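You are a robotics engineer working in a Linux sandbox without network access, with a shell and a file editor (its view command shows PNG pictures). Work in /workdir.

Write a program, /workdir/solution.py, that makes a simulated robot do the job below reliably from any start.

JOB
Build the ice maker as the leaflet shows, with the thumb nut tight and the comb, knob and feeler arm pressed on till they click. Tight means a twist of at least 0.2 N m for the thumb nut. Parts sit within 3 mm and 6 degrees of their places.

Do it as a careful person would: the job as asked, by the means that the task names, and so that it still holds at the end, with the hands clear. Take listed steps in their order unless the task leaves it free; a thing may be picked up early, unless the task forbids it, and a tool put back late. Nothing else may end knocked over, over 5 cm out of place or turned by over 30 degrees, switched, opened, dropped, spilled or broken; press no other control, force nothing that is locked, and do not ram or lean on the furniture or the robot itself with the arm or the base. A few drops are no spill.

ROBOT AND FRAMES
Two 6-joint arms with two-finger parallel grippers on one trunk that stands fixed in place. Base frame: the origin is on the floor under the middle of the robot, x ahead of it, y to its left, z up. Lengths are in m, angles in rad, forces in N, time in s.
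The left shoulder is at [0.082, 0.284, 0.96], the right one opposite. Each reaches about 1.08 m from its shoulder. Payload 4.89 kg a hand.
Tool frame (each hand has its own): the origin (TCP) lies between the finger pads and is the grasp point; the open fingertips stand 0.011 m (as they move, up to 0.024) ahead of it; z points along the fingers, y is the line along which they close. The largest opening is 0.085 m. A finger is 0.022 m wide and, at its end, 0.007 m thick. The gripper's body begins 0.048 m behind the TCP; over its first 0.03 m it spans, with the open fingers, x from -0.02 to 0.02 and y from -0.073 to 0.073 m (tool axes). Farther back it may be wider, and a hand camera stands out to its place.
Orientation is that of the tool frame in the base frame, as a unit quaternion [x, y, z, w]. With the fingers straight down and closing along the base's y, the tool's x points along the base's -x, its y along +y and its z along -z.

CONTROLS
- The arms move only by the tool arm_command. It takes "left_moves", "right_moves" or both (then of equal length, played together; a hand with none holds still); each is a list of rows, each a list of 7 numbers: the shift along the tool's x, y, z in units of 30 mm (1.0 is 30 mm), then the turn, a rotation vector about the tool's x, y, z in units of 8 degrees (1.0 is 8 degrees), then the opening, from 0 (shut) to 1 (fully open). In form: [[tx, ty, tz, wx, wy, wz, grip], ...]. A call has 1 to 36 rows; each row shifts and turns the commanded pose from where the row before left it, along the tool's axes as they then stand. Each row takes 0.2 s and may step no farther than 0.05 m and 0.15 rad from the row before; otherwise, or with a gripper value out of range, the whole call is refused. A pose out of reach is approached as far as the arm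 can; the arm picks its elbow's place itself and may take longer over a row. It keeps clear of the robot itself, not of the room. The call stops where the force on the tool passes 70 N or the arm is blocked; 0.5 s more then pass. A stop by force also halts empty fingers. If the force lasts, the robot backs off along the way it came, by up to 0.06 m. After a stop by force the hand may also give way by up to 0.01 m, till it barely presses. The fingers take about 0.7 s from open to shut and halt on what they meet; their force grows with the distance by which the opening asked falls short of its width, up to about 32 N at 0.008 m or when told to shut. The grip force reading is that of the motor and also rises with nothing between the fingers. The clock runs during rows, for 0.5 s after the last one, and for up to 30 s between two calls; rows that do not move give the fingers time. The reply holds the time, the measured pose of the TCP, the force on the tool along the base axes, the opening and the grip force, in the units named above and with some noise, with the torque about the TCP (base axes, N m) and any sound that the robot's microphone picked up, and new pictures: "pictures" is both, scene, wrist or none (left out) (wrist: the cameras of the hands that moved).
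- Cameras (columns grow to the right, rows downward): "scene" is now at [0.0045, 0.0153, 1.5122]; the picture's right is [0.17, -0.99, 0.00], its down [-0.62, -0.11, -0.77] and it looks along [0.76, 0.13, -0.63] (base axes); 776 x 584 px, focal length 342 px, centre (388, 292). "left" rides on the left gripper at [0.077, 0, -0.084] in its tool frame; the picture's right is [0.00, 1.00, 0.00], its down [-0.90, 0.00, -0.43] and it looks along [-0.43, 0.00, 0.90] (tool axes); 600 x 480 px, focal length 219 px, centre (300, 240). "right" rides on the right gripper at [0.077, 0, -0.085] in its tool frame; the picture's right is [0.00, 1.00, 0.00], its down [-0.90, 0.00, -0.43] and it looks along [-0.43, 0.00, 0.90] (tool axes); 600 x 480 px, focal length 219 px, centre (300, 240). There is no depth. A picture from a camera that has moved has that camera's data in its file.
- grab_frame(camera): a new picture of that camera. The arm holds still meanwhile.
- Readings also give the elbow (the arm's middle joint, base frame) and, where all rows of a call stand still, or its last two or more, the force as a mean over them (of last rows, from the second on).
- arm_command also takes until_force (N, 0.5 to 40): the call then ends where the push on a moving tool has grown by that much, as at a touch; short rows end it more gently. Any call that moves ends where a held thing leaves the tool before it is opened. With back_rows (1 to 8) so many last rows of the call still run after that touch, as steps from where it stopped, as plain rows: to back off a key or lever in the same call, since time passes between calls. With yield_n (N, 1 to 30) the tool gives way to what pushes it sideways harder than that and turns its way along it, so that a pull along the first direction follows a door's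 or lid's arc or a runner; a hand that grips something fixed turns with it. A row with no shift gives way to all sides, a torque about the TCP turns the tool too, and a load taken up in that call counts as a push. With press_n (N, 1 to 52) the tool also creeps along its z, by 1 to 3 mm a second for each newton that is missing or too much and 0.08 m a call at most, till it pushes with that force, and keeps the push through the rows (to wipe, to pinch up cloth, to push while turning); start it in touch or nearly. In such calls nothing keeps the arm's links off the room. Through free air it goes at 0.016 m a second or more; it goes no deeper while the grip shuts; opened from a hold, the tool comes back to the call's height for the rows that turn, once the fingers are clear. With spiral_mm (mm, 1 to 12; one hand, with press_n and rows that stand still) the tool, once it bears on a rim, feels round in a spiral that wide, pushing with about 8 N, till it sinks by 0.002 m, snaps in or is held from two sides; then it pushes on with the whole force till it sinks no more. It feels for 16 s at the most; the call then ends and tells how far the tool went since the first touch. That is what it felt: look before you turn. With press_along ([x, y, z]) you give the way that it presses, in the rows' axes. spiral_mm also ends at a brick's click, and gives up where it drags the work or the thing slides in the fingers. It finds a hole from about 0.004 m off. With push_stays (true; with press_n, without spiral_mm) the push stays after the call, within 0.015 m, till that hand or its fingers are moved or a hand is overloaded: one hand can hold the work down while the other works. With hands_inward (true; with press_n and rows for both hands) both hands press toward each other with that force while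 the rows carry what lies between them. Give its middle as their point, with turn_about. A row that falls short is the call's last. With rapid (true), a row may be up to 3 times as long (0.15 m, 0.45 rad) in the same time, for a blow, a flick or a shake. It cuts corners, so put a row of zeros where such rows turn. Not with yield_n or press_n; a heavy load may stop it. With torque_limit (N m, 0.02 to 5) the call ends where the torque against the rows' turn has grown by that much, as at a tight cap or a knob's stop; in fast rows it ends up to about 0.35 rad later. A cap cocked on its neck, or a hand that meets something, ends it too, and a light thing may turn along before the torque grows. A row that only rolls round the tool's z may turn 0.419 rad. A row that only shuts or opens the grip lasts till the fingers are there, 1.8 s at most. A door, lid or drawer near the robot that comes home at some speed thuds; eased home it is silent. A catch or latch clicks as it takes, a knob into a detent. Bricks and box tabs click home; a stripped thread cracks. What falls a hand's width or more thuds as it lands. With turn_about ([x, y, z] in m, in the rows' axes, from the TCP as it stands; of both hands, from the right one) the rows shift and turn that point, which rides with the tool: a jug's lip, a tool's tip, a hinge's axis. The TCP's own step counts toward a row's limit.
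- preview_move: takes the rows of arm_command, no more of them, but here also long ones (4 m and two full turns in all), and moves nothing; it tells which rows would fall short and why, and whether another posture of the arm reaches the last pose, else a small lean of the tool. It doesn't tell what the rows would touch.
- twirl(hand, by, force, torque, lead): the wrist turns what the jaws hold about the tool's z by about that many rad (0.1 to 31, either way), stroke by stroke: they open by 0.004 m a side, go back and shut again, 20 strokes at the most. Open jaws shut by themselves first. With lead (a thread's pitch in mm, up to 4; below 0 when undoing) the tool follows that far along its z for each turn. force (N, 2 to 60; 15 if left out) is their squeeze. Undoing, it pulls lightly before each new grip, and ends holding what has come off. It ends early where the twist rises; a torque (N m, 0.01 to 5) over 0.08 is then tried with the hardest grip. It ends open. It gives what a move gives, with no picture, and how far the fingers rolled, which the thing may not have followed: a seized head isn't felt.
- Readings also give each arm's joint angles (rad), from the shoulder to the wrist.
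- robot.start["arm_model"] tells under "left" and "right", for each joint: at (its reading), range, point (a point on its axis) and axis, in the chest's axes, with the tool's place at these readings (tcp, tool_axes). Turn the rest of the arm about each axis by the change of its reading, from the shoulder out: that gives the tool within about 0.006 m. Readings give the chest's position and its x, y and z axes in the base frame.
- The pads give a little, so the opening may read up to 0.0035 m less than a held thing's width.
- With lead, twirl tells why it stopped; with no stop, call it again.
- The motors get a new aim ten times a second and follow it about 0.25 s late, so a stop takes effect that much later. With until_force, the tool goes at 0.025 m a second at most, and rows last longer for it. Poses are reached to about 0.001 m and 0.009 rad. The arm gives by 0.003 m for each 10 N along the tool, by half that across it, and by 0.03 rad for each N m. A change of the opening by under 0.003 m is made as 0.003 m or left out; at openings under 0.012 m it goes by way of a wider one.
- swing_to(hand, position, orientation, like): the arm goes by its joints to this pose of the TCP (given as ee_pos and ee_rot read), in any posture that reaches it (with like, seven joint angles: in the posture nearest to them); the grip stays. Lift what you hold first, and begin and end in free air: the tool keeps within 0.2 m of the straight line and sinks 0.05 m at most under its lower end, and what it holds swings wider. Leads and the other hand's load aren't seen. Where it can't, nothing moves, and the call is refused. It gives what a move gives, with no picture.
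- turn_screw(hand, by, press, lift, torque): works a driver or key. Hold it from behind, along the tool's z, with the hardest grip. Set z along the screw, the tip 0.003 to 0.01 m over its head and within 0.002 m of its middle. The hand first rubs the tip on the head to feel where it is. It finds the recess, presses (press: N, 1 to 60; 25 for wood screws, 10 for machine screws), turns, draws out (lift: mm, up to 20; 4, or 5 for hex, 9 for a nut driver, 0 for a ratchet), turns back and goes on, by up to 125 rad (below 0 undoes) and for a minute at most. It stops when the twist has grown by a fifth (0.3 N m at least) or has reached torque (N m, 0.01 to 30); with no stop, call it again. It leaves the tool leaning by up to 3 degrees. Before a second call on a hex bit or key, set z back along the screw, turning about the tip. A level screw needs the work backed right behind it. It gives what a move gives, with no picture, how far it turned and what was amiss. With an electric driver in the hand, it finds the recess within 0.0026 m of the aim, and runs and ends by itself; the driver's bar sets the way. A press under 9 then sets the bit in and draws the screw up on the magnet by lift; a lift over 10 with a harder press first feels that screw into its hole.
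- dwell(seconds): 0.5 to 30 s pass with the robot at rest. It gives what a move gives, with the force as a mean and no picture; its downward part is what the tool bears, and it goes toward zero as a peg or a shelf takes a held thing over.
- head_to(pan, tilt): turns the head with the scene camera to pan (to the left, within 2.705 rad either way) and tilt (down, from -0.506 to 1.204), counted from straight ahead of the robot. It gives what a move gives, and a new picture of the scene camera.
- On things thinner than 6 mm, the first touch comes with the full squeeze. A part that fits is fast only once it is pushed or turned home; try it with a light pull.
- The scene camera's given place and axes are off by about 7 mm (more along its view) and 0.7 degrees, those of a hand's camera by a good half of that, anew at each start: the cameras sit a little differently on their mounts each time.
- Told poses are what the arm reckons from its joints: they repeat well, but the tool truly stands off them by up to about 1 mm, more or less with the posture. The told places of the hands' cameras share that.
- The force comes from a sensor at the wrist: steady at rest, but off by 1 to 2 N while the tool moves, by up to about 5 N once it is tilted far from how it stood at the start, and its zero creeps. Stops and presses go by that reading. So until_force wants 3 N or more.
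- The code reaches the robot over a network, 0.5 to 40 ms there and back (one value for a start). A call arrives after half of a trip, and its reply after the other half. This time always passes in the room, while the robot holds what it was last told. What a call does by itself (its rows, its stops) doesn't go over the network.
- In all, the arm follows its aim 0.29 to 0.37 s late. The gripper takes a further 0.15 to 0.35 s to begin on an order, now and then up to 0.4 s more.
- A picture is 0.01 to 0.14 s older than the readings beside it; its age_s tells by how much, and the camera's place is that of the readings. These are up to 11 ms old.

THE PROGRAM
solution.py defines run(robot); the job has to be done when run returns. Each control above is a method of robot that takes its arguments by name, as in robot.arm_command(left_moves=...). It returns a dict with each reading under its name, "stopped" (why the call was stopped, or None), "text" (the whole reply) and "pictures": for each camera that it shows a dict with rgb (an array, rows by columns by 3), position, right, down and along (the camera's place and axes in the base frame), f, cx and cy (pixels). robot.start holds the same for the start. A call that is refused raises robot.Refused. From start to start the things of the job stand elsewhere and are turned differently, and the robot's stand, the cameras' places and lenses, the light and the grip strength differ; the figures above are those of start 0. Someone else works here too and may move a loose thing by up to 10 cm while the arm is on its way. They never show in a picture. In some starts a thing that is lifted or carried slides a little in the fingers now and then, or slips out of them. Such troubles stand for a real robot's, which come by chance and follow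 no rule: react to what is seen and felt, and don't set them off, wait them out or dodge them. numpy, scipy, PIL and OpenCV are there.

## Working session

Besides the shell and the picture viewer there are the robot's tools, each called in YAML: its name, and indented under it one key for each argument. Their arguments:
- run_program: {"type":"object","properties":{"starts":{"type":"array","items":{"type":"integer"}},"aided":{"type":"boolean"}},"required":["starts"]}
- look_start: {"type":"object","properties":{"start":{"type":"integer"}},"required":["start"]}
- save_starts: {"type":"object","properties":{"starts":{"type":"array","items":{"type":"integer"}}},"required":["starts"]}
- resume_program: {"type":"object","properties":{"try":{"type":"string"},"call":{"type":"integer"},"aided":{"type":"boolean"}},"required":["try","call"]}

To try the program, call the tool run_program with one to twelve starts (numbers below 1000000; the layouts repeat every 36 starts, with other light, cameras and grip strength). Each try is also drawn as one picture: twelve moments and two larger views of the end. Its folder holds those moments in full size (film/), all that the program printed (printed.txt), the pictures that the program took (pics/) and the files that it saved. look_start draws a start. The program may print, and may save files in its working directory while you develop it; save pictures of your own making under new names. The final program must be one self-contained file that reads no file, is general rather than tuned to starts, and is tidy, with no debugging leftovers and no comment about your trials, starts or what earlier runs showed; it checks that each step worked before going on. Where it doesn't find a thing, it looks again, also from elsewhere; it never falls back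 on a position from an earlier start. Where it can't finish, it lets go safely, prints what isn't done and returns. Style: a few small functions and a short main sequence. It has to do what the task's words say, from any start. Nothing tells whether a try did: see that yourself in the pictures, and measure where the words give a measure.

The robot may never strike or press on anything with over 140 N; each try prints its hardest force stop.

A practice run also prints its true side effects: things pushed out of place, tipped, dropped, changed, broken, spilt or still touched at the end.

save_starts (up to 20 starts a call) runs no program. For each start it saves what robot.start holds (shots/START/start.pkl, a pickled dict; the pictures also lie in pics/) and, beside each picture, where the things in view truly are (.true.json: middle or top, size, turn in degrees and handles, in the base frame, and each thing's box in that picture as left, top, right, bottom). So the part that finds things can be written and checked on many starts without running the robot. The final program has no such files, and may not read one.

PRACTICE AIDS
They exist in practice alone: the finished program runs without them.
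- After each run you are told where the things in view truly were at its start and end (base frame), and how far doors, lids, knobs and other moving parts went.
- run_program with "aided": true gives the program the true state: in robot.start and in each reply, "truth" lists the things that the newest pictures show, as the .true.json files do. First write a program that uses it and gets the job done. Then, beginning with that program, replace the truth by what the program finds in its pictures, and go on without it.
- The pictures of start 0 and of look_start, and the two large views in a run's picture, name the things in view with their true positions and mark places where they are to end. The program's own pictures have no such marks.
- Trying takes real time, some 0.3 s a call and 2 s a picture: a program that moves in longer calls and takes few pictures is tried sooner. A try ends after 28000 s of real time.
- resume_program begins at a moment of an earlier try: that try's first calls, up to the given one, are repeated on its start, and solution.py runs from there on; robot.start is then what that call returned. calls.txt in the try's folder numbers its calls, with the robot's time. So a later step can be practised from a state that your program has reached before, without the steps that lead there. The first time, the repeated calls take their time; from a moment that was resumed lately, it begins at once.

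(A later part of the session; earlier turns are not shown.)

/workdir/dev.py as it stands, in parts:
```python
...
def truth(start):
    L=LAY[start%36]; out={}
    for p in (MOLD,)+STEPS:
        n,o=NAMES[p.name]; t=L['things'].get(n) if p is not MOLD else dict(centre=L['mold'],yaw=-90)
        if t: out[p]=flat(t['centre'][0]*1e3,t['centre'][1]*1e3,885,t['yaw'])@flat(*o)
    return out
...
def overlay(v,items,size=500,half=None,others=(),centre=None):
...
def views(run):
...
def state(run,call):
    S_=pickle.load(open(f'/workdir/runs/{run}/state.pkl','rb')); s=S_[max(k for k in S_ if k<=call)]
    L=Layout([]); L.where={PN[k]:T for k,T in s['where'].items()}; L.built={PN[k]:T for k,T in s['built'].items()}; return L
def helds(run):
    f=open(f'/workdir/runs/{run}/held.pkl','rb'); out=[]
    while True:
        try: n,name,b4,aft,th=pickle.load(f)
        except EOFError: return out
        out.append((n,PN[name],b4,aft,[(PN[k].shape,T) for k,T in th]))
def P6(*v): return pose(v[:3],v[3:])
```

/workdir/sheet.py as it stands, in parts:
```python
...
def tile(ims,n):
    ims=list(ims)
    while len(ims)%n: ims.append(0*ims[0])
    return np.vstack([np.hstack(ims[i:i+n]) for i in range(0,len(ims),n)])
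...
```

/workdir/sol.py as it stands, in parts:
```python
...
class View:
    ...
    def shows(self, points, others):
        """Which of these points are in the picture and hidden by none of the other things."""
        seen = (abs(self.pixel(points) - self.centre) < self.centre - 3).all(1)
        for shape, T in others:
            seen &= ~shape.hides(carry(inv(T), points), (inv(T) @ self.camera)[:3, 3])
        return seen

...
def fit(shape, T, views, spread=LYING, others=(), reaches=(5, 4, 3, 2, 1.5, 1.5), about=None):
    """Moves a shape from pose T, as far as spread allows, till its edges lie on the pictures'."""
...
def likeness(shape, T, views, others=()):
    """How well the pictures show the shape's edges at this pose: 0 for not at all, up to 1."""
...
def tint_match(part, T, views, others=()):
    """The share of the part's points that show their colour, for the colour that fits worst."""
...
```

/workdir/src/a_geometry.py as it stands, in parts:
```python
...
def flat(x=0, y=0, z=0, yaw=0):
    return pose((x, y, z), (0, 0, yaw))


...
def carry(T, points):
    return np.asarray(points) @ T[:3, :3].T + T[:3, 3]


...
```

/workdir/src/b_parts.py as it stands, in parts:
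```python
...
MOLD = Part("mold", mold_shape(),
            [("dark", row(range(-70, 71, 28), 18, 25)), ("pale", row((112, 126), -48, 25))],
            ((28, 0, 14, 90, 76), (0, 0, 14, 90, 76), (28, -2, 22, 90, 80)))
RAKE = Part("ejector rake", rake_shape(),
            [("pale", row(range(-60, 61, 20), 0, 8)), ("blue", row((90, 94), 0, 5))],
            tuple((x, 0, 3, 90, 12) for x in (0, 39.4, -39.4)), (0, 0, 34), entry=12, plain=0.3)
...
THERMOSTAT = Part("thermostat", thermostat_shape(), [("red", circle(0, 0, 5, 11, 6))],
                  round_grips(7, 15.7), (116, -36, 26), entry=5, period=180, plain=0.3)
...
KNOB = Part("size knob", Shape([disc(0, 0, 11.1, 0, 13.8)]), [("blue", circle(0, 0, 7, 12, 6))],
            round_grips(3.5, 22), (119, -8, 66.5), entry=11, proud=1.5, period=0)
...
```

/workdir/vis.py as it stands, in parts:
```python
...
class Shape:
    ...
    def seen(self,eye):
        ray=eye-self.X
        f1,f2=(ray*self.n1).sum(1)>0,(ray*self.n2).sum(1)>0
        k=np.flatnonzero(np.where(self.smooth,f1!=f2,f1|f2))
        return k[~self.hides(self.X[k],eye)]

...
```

View /workdir/v/a.png

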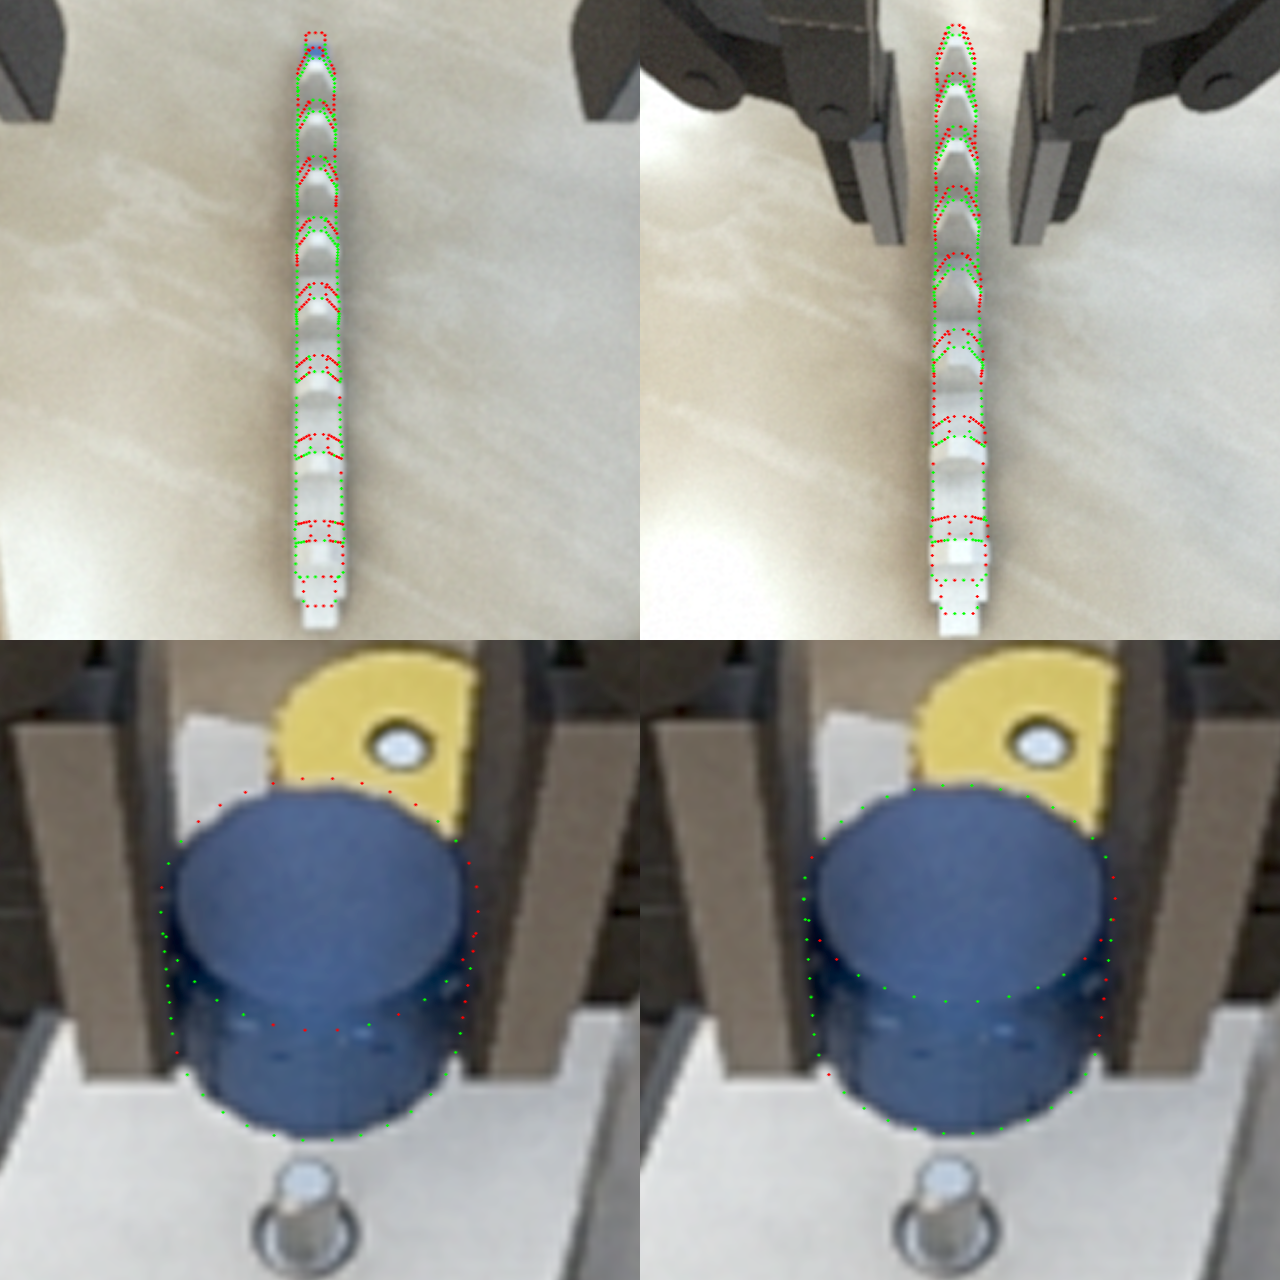

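```bash
cd /workdir && cat > dbg.py <<'E'
from dev import *
V=views('012_start0'); H=helds('012_start0'); seen=set(); ims=[]
for n,p,b4,aft,th in H:
    if p in seen: continue
    seen.add(p); ims.append(overlay(V[n],[(p.shape,V[n].tool@(b4 if p is KNOB else aft))],480))
V=views('012_start2'); T=P6(700.1,376.9,885.3,0.02,-0.01,72.93)
ims.append(overlay(V[15],[(RAKE.shape,T)],480,half=70,centre=carry(T,(-50,0,15))))
cv2.imwrite('v/a.png',tile(ims,3))
for i in (14,15): print([round(likeness(RAKE.shape,T@flat(x),[V[i]]),2) for x in np.arange(-6,6.1,.5)])
E
python dbg.py; grep -v "^    [0-9-]" runs/012_start0/log.txt | grep -v "^  view" | cut -c1-200 | sed -n 12,62p
```

```text
[np.float64(0.33), np.float64(0.32), np.float64(0.31), np.float64(0.28), np.float64(0.24), np.float64(0.21), np.float64(0.19), np.float64(0.2), np.float64(0.27), np.float64(0.35), np.float64(0.41), np.float64(0.44), np.float64(0.41), np.float64(0.35), np.float64(0.28), np.float64(0.25), np.float64(0.25), np.float64(0.29), np.float64(0.33), np.float64(0.37), np.float64(0.39), np.float64(0.38), np.float64(0.37), np.float64(0.35), np.float64(0.34)]
[np.float64(0.37), np.float64(0.35), np.float64(0.37), np.float64(0.41), np.float64(0.39), np.float64(0.33), np.float64(0.29), np.float64(0.31), np.float64(0.34), np.float64(0.36), np.float64(0.42), np.float64(0.52), np.float64(0.57), np.float64(0.52), np.float64(0.42), np.float64(0.35), np.float64(0.33), np.float64(0.32), np.float64(0.34), np.float64(0.37), np.float64(0.39), np.float64(0.39), np.float64(0.37), np.float64(0.35), np.float64(0.32)]
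==put_in 14 ejector rake
==pick 14 ejector rake ('left', 0, array([   0. ,   -0. ,   26.8, -180. ,    0. ,    0. ]))
 sight ejector rake 0.52 d [0.32 0.19 0.26 0.02 0.1  0.03] [722.05 374.93 884.59  -0.13  -0.13 158.31]
 sight ejector rake 0.65 d [ 0.05  0.14  0.06 -0.05 -0.01 -0.01] [721.96 374.82 884.64  -0.13  -0.2  158.3 ]
==insert 22 left [ 0.  0. 34.  0.  0.  0.]
 held ejector rake 0.78 d [ 0.19 -0.    2.39 -0.02 -0.38 -0.05] [785.39 134.42 983.16  -0.11  -0.36 -90.15]
 sight mold 0.77 d [ 0.11 -0.36 -0.05 -0.13  0.13 -0.06] [784.9  134.67 884.25  -0.18   0.09 -90.07]
 held ejector rake 0.76 d [ 0.   -0.02  0.01 -0.04 -0.02  0.04] [785.28 134.25 935.44  -0.27   0.51 -90.19]
 sight mold 0.79 d [ 0.17 -0.28 -0.19 -0.15  0.05  0.02] [784.62 134.5  884.06  -0.26   0.25 -90.06]
 lowered ejector rake 0.68 [ 0.09  0.15  0.68  0.18  0.08 -0.01]
 sight mold 0.79 d [-0.11  0.45  0.25  0.12 -0.02 -0.04] [785.07 134.61 884.31  -0.17   0.14 -90.09]
 inspect ejector rake [ 0.41  0.28  0.47  0.36  0.18 -0.05] 0.68
==put_in 33 fill cup
==pick 33 fill cup ('left', 0, array([   0.  ,   -0.  ,   45.37, -180.  ,    0.  ,    0.  ]))
 sight fill cup 0.8 d [-0.55  0.03  0.3  -0.    0.04 -0.24] [637.96  31.26 885.2   -0.12   0.15 101.91]
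 sight fill cup 0.76 d [-0.03  0.27 -0.45 -0.02 -0.03  0.13] [637.71  31.18 884.75  -0.1    0.11 102.04]
==insert 42 left [-102.    0.   20.    0.    0.    0.]
 held fill cup 0.73 d [-0.09 -0.05  0.38 -0.01 -0.16 -0.02] [784.54 237.55 984.67   0.43   0.26 -89.91]
 detect mold 0.29 [786.24 165.25 885.27  -0.05   0.01  90.5 ]
 sight mold 0.51 d [-0.08 -0.24  0.23 -0.05  0.12 -0.04] [784.84 134.7  884.54  -0.12   0.27 -90.13]
 held fill cup 0.73 d [-0.   -0.    0.04 -0.    0.01  0.02] [785.19 236.43 926.33  -0.43   0.29 -90.41]
 detect mold 0.21 [782.42 126.88 885.14   0.22  -0.14  87.96]
 sight mold 0.52 d [-0.16 -0.1  -0.17 -0.06  0.06 -0.01] [784.74 134.86 884.37  -0.13   0.36 -90.14]
 lowered fill cup -0.1 [-0.11 -0.08 -0.1  -0.11 -0.15 -0.18]
 detect mold 0.34 [786.21 133.87 885.8   -0.5    0.32  89.7 ]
 sight mold 0.52 d [ 0.08 -0.13 -0.16 -0.04 -0.09  0.04] [784.61 134.78 884.21  -0.23   0.32 -90.1 ]
 inspect fill cup [-0.21  0.19  0.15  0.79  0.32 -0.27] 0.82
==put_in 55 stripper comb
==pick 55 stripper comb ('left', 0, array([  -0.  ,   17.8 ,   32.73, -127.28,  127.28,    0.  ]))
 sight stripper comb 0.88 d [ 0.38 -0.42 -0.11  0.16 -0.03 -0.03] [ 711.4   558.12  884.66    0.24   -0.48 -128.91]
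 sight stripper comb 0.88 d [ 0.22 -0.21  0.13 -0.03 -0.08 -0.01] [ 711.1   558.08  884.79    0.14   -0.49 -128.92]
==insert 68 left [  0.  -36.   28.5   0.    0.    0. ]
 held stripper comb 0.86 d [ 0.2  -0.   -0.03  0.18 -0.71 -0.15] [748.98 134.6  983.29   0.12  -0.58 -90.01]
 detect mold 0.16 [823.39 130.24 884.67   0.18   0.05 -91.83]
 sight mold 0.47 d [ 0.18  0.72 -0.11  0.31  0.01 -0.05] [785.33 134.6  884.09   0.03   0.08 -90.15]
 held stripper comb 0.88 d [ 0.02  0.03 -0.07 -0.02 -0.32  0.02] [748.88 134.78 925.96   0.25   0.   -90.02]
 detect mold 0.49 [787.3  133.92 885.22   0.1    0.53 -91.49]
 sight mold 0.34 d [ 0.68  1.97  1.12 -0.24  0.33 -1.34] [787.3  133.92 885.22   0.1    0.53 -91.49]
 lowered stripper comb 4.35 [-0.88 -0.38  4.34 -0.42  0.34  0.25]
 held stripper comb 0.89 d [-0.04  0.01  0.03  0.07 -1.27  0.09] [752.49 134.5  926.53   1.35  -1.38 -92.15]
 detect mold 0.33 [790.06 133.16 885.09   0.2    0.66 -93.07]
 sight mold 0.42 d [-0.61 -0.04 -1.05 -0.21 -0.43  0.19] [787.28 134.54 884.17  -0.4    0.37 -91.3 ]
 lowered stripper comb 5.38 [ 0.22 -0.92  5.37 -0.3   0.23  0.31]
 held stripper comb 0.89 d [-0.03  0.01 -0.04 -0.02 -0.4   0.03] [752.76 135.73 925.84  -0.05  -0.51 -92.13]
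 detect mold 0.24 [785.27 137.17 884.84   0.11  -0.24 -88.39]
 sight mold 0.45 d [-0.15 -0.   -0.18  0.11 -0.12  0.23] [787.28 134.68 883.99  -0.41   0.19 -91.07]
 lowered stripper comb 1.24 [ 0.31 -0.61  1.24 -0.01  0.14  0.16]
 sight mold 0.76 d [-0.01 -0.36  0.06  0.2   0.13  0.19] [786.91 134.71 884.05  -0.15   0.12 -90.88]
 inspect stripper comb [ 0.1  -0.14  1.85 -0.72 -0.01 -0.02] 0.93
==press 87 stripper comb
 detect mold 0.26 [790.5  136.1  884.58   0.24  -0.39 -89.1 ]
```

View /workdir/v/a.png

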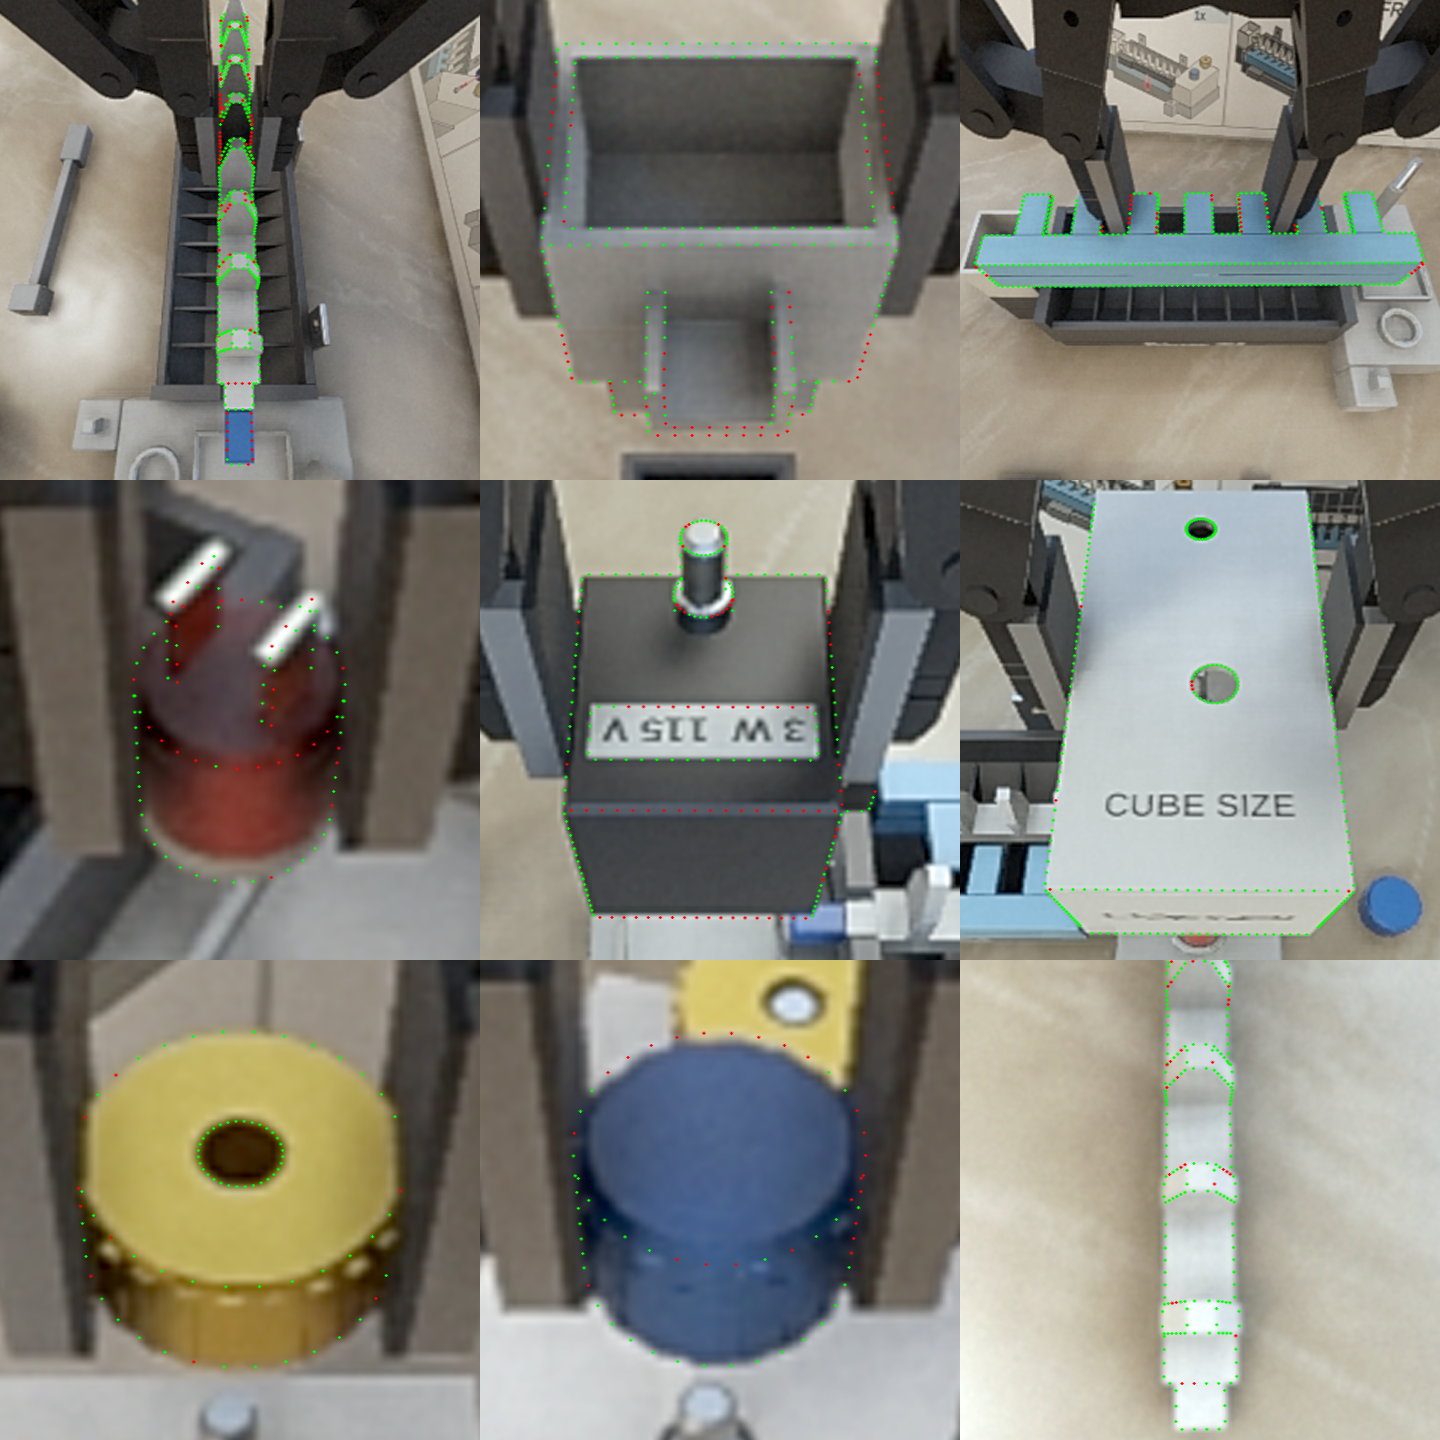

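```bash
cd /workdir && cat fitdims.py | head -70; ls data data/* | head -40; cat > dbg.py <<'E'
from dev import *
ims=[]
for p in (THERMOSTAT,KNOB):
  k=0
  for run in ('011_start0','012_start0'):
    V=views(run); T=truth(0)[p]
    good=[v for v in V if norm(v.camera[:3,3]-T[:3,3])<235 and v.shows(carry(T,[(0,0,10)]),[v.hand])[0] and tint_match(p,T,[v])>.3]
    good.sort(key=lambda v:norm(v.camera[:3,3]-T[:3,3]))
    T=fit(p.shape,T,good[:2],(3,3,.3,.1,.1,.1))
    for v in good[:2]: ims.append(overlay(v,[(p.shape,T)],380,half=20*219/norm(v.camera[:3,3]-T[:3,3]),centre=carry(T,(0,0,10))))
for run in ('012_start0',):
    V=views(run)
    for n,p,b4,aft,th in helds(run):
        if p is THERMOSTAT: ims+= [overlay(V[n],[(p.shape,V[n].tool@b4)],380,half=40)]; m=n
    L=state(run,141)
    for v in V[m+1:m+2]+V[m+4:m+5]: ims.append(overlay(v,[(THERMOSTAT.shape,L.where[MOLD]@L.built[THERMOSTAT])],380,half=25))
cv2.imwrite('v/a.png',tile(ims,4))
E
python dbg.py
```

```text
from vis import *
from arm import load,D
from sheet import tile,gam
import pickle,sys
np.set_printoptions(suppress=True,linewidth=200,precision=2)
class Pm(dict):
    def __call__(s,k,v): return s.setdefault(k,v)
def mold(p):
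    xo,xi,yo,H,sw,sz,ch=p('xo',85.),p('xi',79.),p('yo',38.),p('H',45.5),p('sw',4.4),p('sz',33.),p('ch',1.8)
    S=[]
    for x0,x1 in ((-xo,-xi),(xi,xo)):
        S+=[box(x0,x1,-yo,yo,0,sz)]+[slab(x0,x1,[(g*yo,sz),(g*yo,H),(g*(sw+ch),H),(g*sw,H-ch),(g*sw,sz)]) for g in (1,-1)]
    S+=[box(-xi,xi,-yo,p('fw',-34.),0,p('fh',35.4)),box(-xi,xi,p('bw',33.),yo,0,H)]
    sx,sl,sy,sh=p('sx',-102.),p('sl',15.3),p('sy',19.3),p('sh',35.3)
    S+=[box(sx-sl,sx+sl,-sy,sy,0,sh)]
    ph=p('ph',24.5)
    S+=[box(p('px0',86.),p('px1',146.5),-p('py',55.),p('py',55.),0,ph),box(p('bx0',85.5),p('bx1',107.),p('by0',-77.7),p('by1',-56.),0,p('bh',24.5))]
    fx,fy,fl,fw,fh=p('fx',118.7),p('fy',4.3),p('fl',20.4),p('fwid',22.7),p('frh',30.6)
    S+=[box(fx-fl,fx+fl,fy-fw,fy+fw,ph,fh),disc(p('rx',116.),p('ry',-36.),p('rr',11.3),ph,p('rh',30.7))]
    tx,ty,th=p('tx',116.3),p('ty',37.8),p('th',62.5)
    S+=[disc(tx,ty,p('tr',4.),ph,th),disc(tx,ty,p('tr2',2.6),th,p('th2',82.))]
    gx,gy,g=p('gx',96.),p('gy',-66.8),p('g',3.)
    S+=[box(gx-g,gx+g,gy-g,gy+g,ph,p('gh',36.5))]
    for c in (-1,1): S+=[box(c*p('tabx',55.)-p('tabw',8.),c*p('tabx',55.)+p('tabw',8.),yo,p('taby',41.),p('tabz',35.),p('tabh',65.))]
    si=p('si',3.); fi=p('fi',2.)
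    M=[oblong(sx-sl+si,sx+sl-si,-sy+si,sy-si,sh),oblong(fx-fl+fi,fx+fl-fi,fy-fw+fi,fy+fw-fi,fh),circle(p('rx',0),p('ry',0),p('ri',8.5),p('rh',0))]
    return S,M
def cup(p):
    a,b,H,z=p('a',15.),p('b',19.),p('H',46.),p('z',15.5); w=p('w',2.2); sy=p('sy',8.); sx=p('sx',29.); s0=p('s0',27.); s1=p('s1',37.); sw=p('sw',2.)
    S=[box(-a,a,-b,b,z,H),box(-p('fa',11.),p('fa',0),-p('fb',15.),p('fb',0),0,z),box(a,sx,-sy,sy,s0,s0+sw),box(a,sx,-sy,-sy+sw,s0+sw,s1),box(a,sx,sy-sw,sy,s0+sw,s1)]
    return S,[oblong(-a+w,a-w,-b+w,b-w,H)]
def rake(p):
    L,w,h,e=p('L',78.),p('w',6.),p('h',8.),p('e',3.6); eh=p('eh',7.5)
    S=[box(-L,L,-w,w,0,h),box(p('x0',-85.),-L,-e,e,p('ez',0.5),eh),box(L,p('x1',85.5),-e,e,p('ez',0),eh),box(p('x1',0),p('x2',98.),-p('be',3.),p('be',0),p('bz',0.5),p('bh',6.5))]
    t=p('t',2.); H=p('H',31.)
    for i in range(8):
        x=(i-3.5)*p('pitch',20.); S.append(slab(x-t,x+t,[(-p('w0',5.),h),(p('w0',0),h),(p('w1',5.),p('z1',20.)),(p('w2',2.),H),(-p('w2',0),H),(-p('w1',0),p('z1',0))]))
    return S,[]
def comb(p):
    L,w,H,g,gz=p('L',75.),p('w',6.),p('H',17.),p('g',2.6),p('gz',8.)
    S=[box(-L,L,-w,w,gz,H),box(-L,L,-w,-g,0,gz),box(-L,L,g,w,0,gz)]
    for i in range(7):
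        x=(i-3)*p('pitch',20.); S.append(box(x-p('t',4.5),x+p('t',0),w,p('y1',24.),p('z0',14.),p('z1',16.5)))
    return S,[]
def feeler(p):
    a=p('a',8.)
    return [box(-a,a,-a,a,0,p('H',18.)),box(p('x1',-103.),-a,-p('w',3.5),p('w',0),p('z0',1.),p('z1',11.)),box(p('x0',-139.),p('x1',0),-p('pw',7.5),p('pw',0),p('pz',0.5),p('ph',12.))],[]
def module(p):
    a,b,H=p('a',18.),p('b',20.),p('H',36.); sx,sy=p('sx',0.),p('sy',-12.); fy=p('fy',-4.); fw=p('fw',8.); fi=p('fi',4.); f0,f1,f2=p('f0',8.),p('f1',17.),p('f2',24.); fx=p('fx',-27.)
    S=[box(-a,a,-b,b,0,H),disc(sx,sy,p('cr',4.),H,p('ch',39.5)),disc(sx,sy,p('sr',3.),p('ch',0),p('sh',51.)),box(fx,-a,fy-fw,fy+fw,f1,f2),box(fx,-a,fy-fw,fy-fi,f0,f1),box(fx,-a,fy+fi,fy+fw,f0,f1)]
    return S,[oblong(-p('lx',15.),p('lx',0),p('l0',4.),p('l1',13.),H)]
def cover(p):
    a,b,H=p('a',27.),p('b',52.),p('H',40.)
    return [box(-a,a,-b,b,0,H)],[circle(p('x1',0.),p('y1',37.8),p('r1',3.3),H),circle(p('x2',3.),p('y2',-8.),p('r2',4.3),H)]
def nut(p): return [disc(0,0,p('r',12.2),p('z',6.),p('H',17.)),disc(0,0,p('r2',6.),0,p('z',0))],[circle(0,0,p('hole',2.8),p('H',0))]
def knob(p): return [disc(0,0,p('r',11.),0,p('H',15.))],[]
def thermo(p):
    H=p('H',16.); x=p('x',3.6); t=0.4; w=p('w',3.)
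    return [disc(0,0,p('r',8.),p('z',2.),H),disc(0,0,p('r2',7.6),0,p('z',0))]+[box(c*x-t,c*x+t,-w,w,H,p('H2',23.5)) for c in (1,-1)],[]
CAL={'left':([2.96,-3.6,0.03],[-0.079,-0.12,0.17]),'right':([-0.5,1.58,-2.64],[0.136,0.505,-0.34])}
def overlay(v,shape,T,half=None,size=500,others=(),hand=True):
    k,uv,n=edge_points(v,shape,T,others,hand)
    if len(k)==0: return np.zeros((size,size,3),np.uint8)
    c=(uv.min(0)+uv.max(0))/2; h=half or np.ptp(uv,axis=0).max()/2+8; s=size/2/h
    im=gam(cv2.warpAffine(v.rgb.astype(np.uint8)[...,::-1],np.array([[s,0,size/2-s*c[0]],[0,s,size/2-s*c[1]]]),(size,size),flags=cv2.INTER_CUBIC))
    off,g=find_edges(v,uv,n,1.5)
    for q,o,gg in zip((uv-c)*s+size/2,off,g): cv2.circle(im,tuple((q*16).round().astype(int).tolist()),16,(0,255,0) if abs(o)<.6 and gg>3 else (0,0,255),-1,cv2.LINE_AA,4)
    return im[::-1,::-1].copy()
def solve(items,mounts,freecam,reaches=(5,4,3,3,2,2,1.5,1.5,1.5,1.5)):
    """items: list of dict(fn,p,T(4 vec x y z yaw),views). z offset shared per side"""
data/P0.pkl
data/P1.pkl
data/P2.pkl

data:
P0.pkl
P1.pkl
P2.pkl
ov

data/ov:
37.pkl
39.pkl
41.pkl
42.pkl
48.pkl
51.pkl
56.pkl
60.pkl
63.pkl
65.pkl
67.pkl
70.pkl
```

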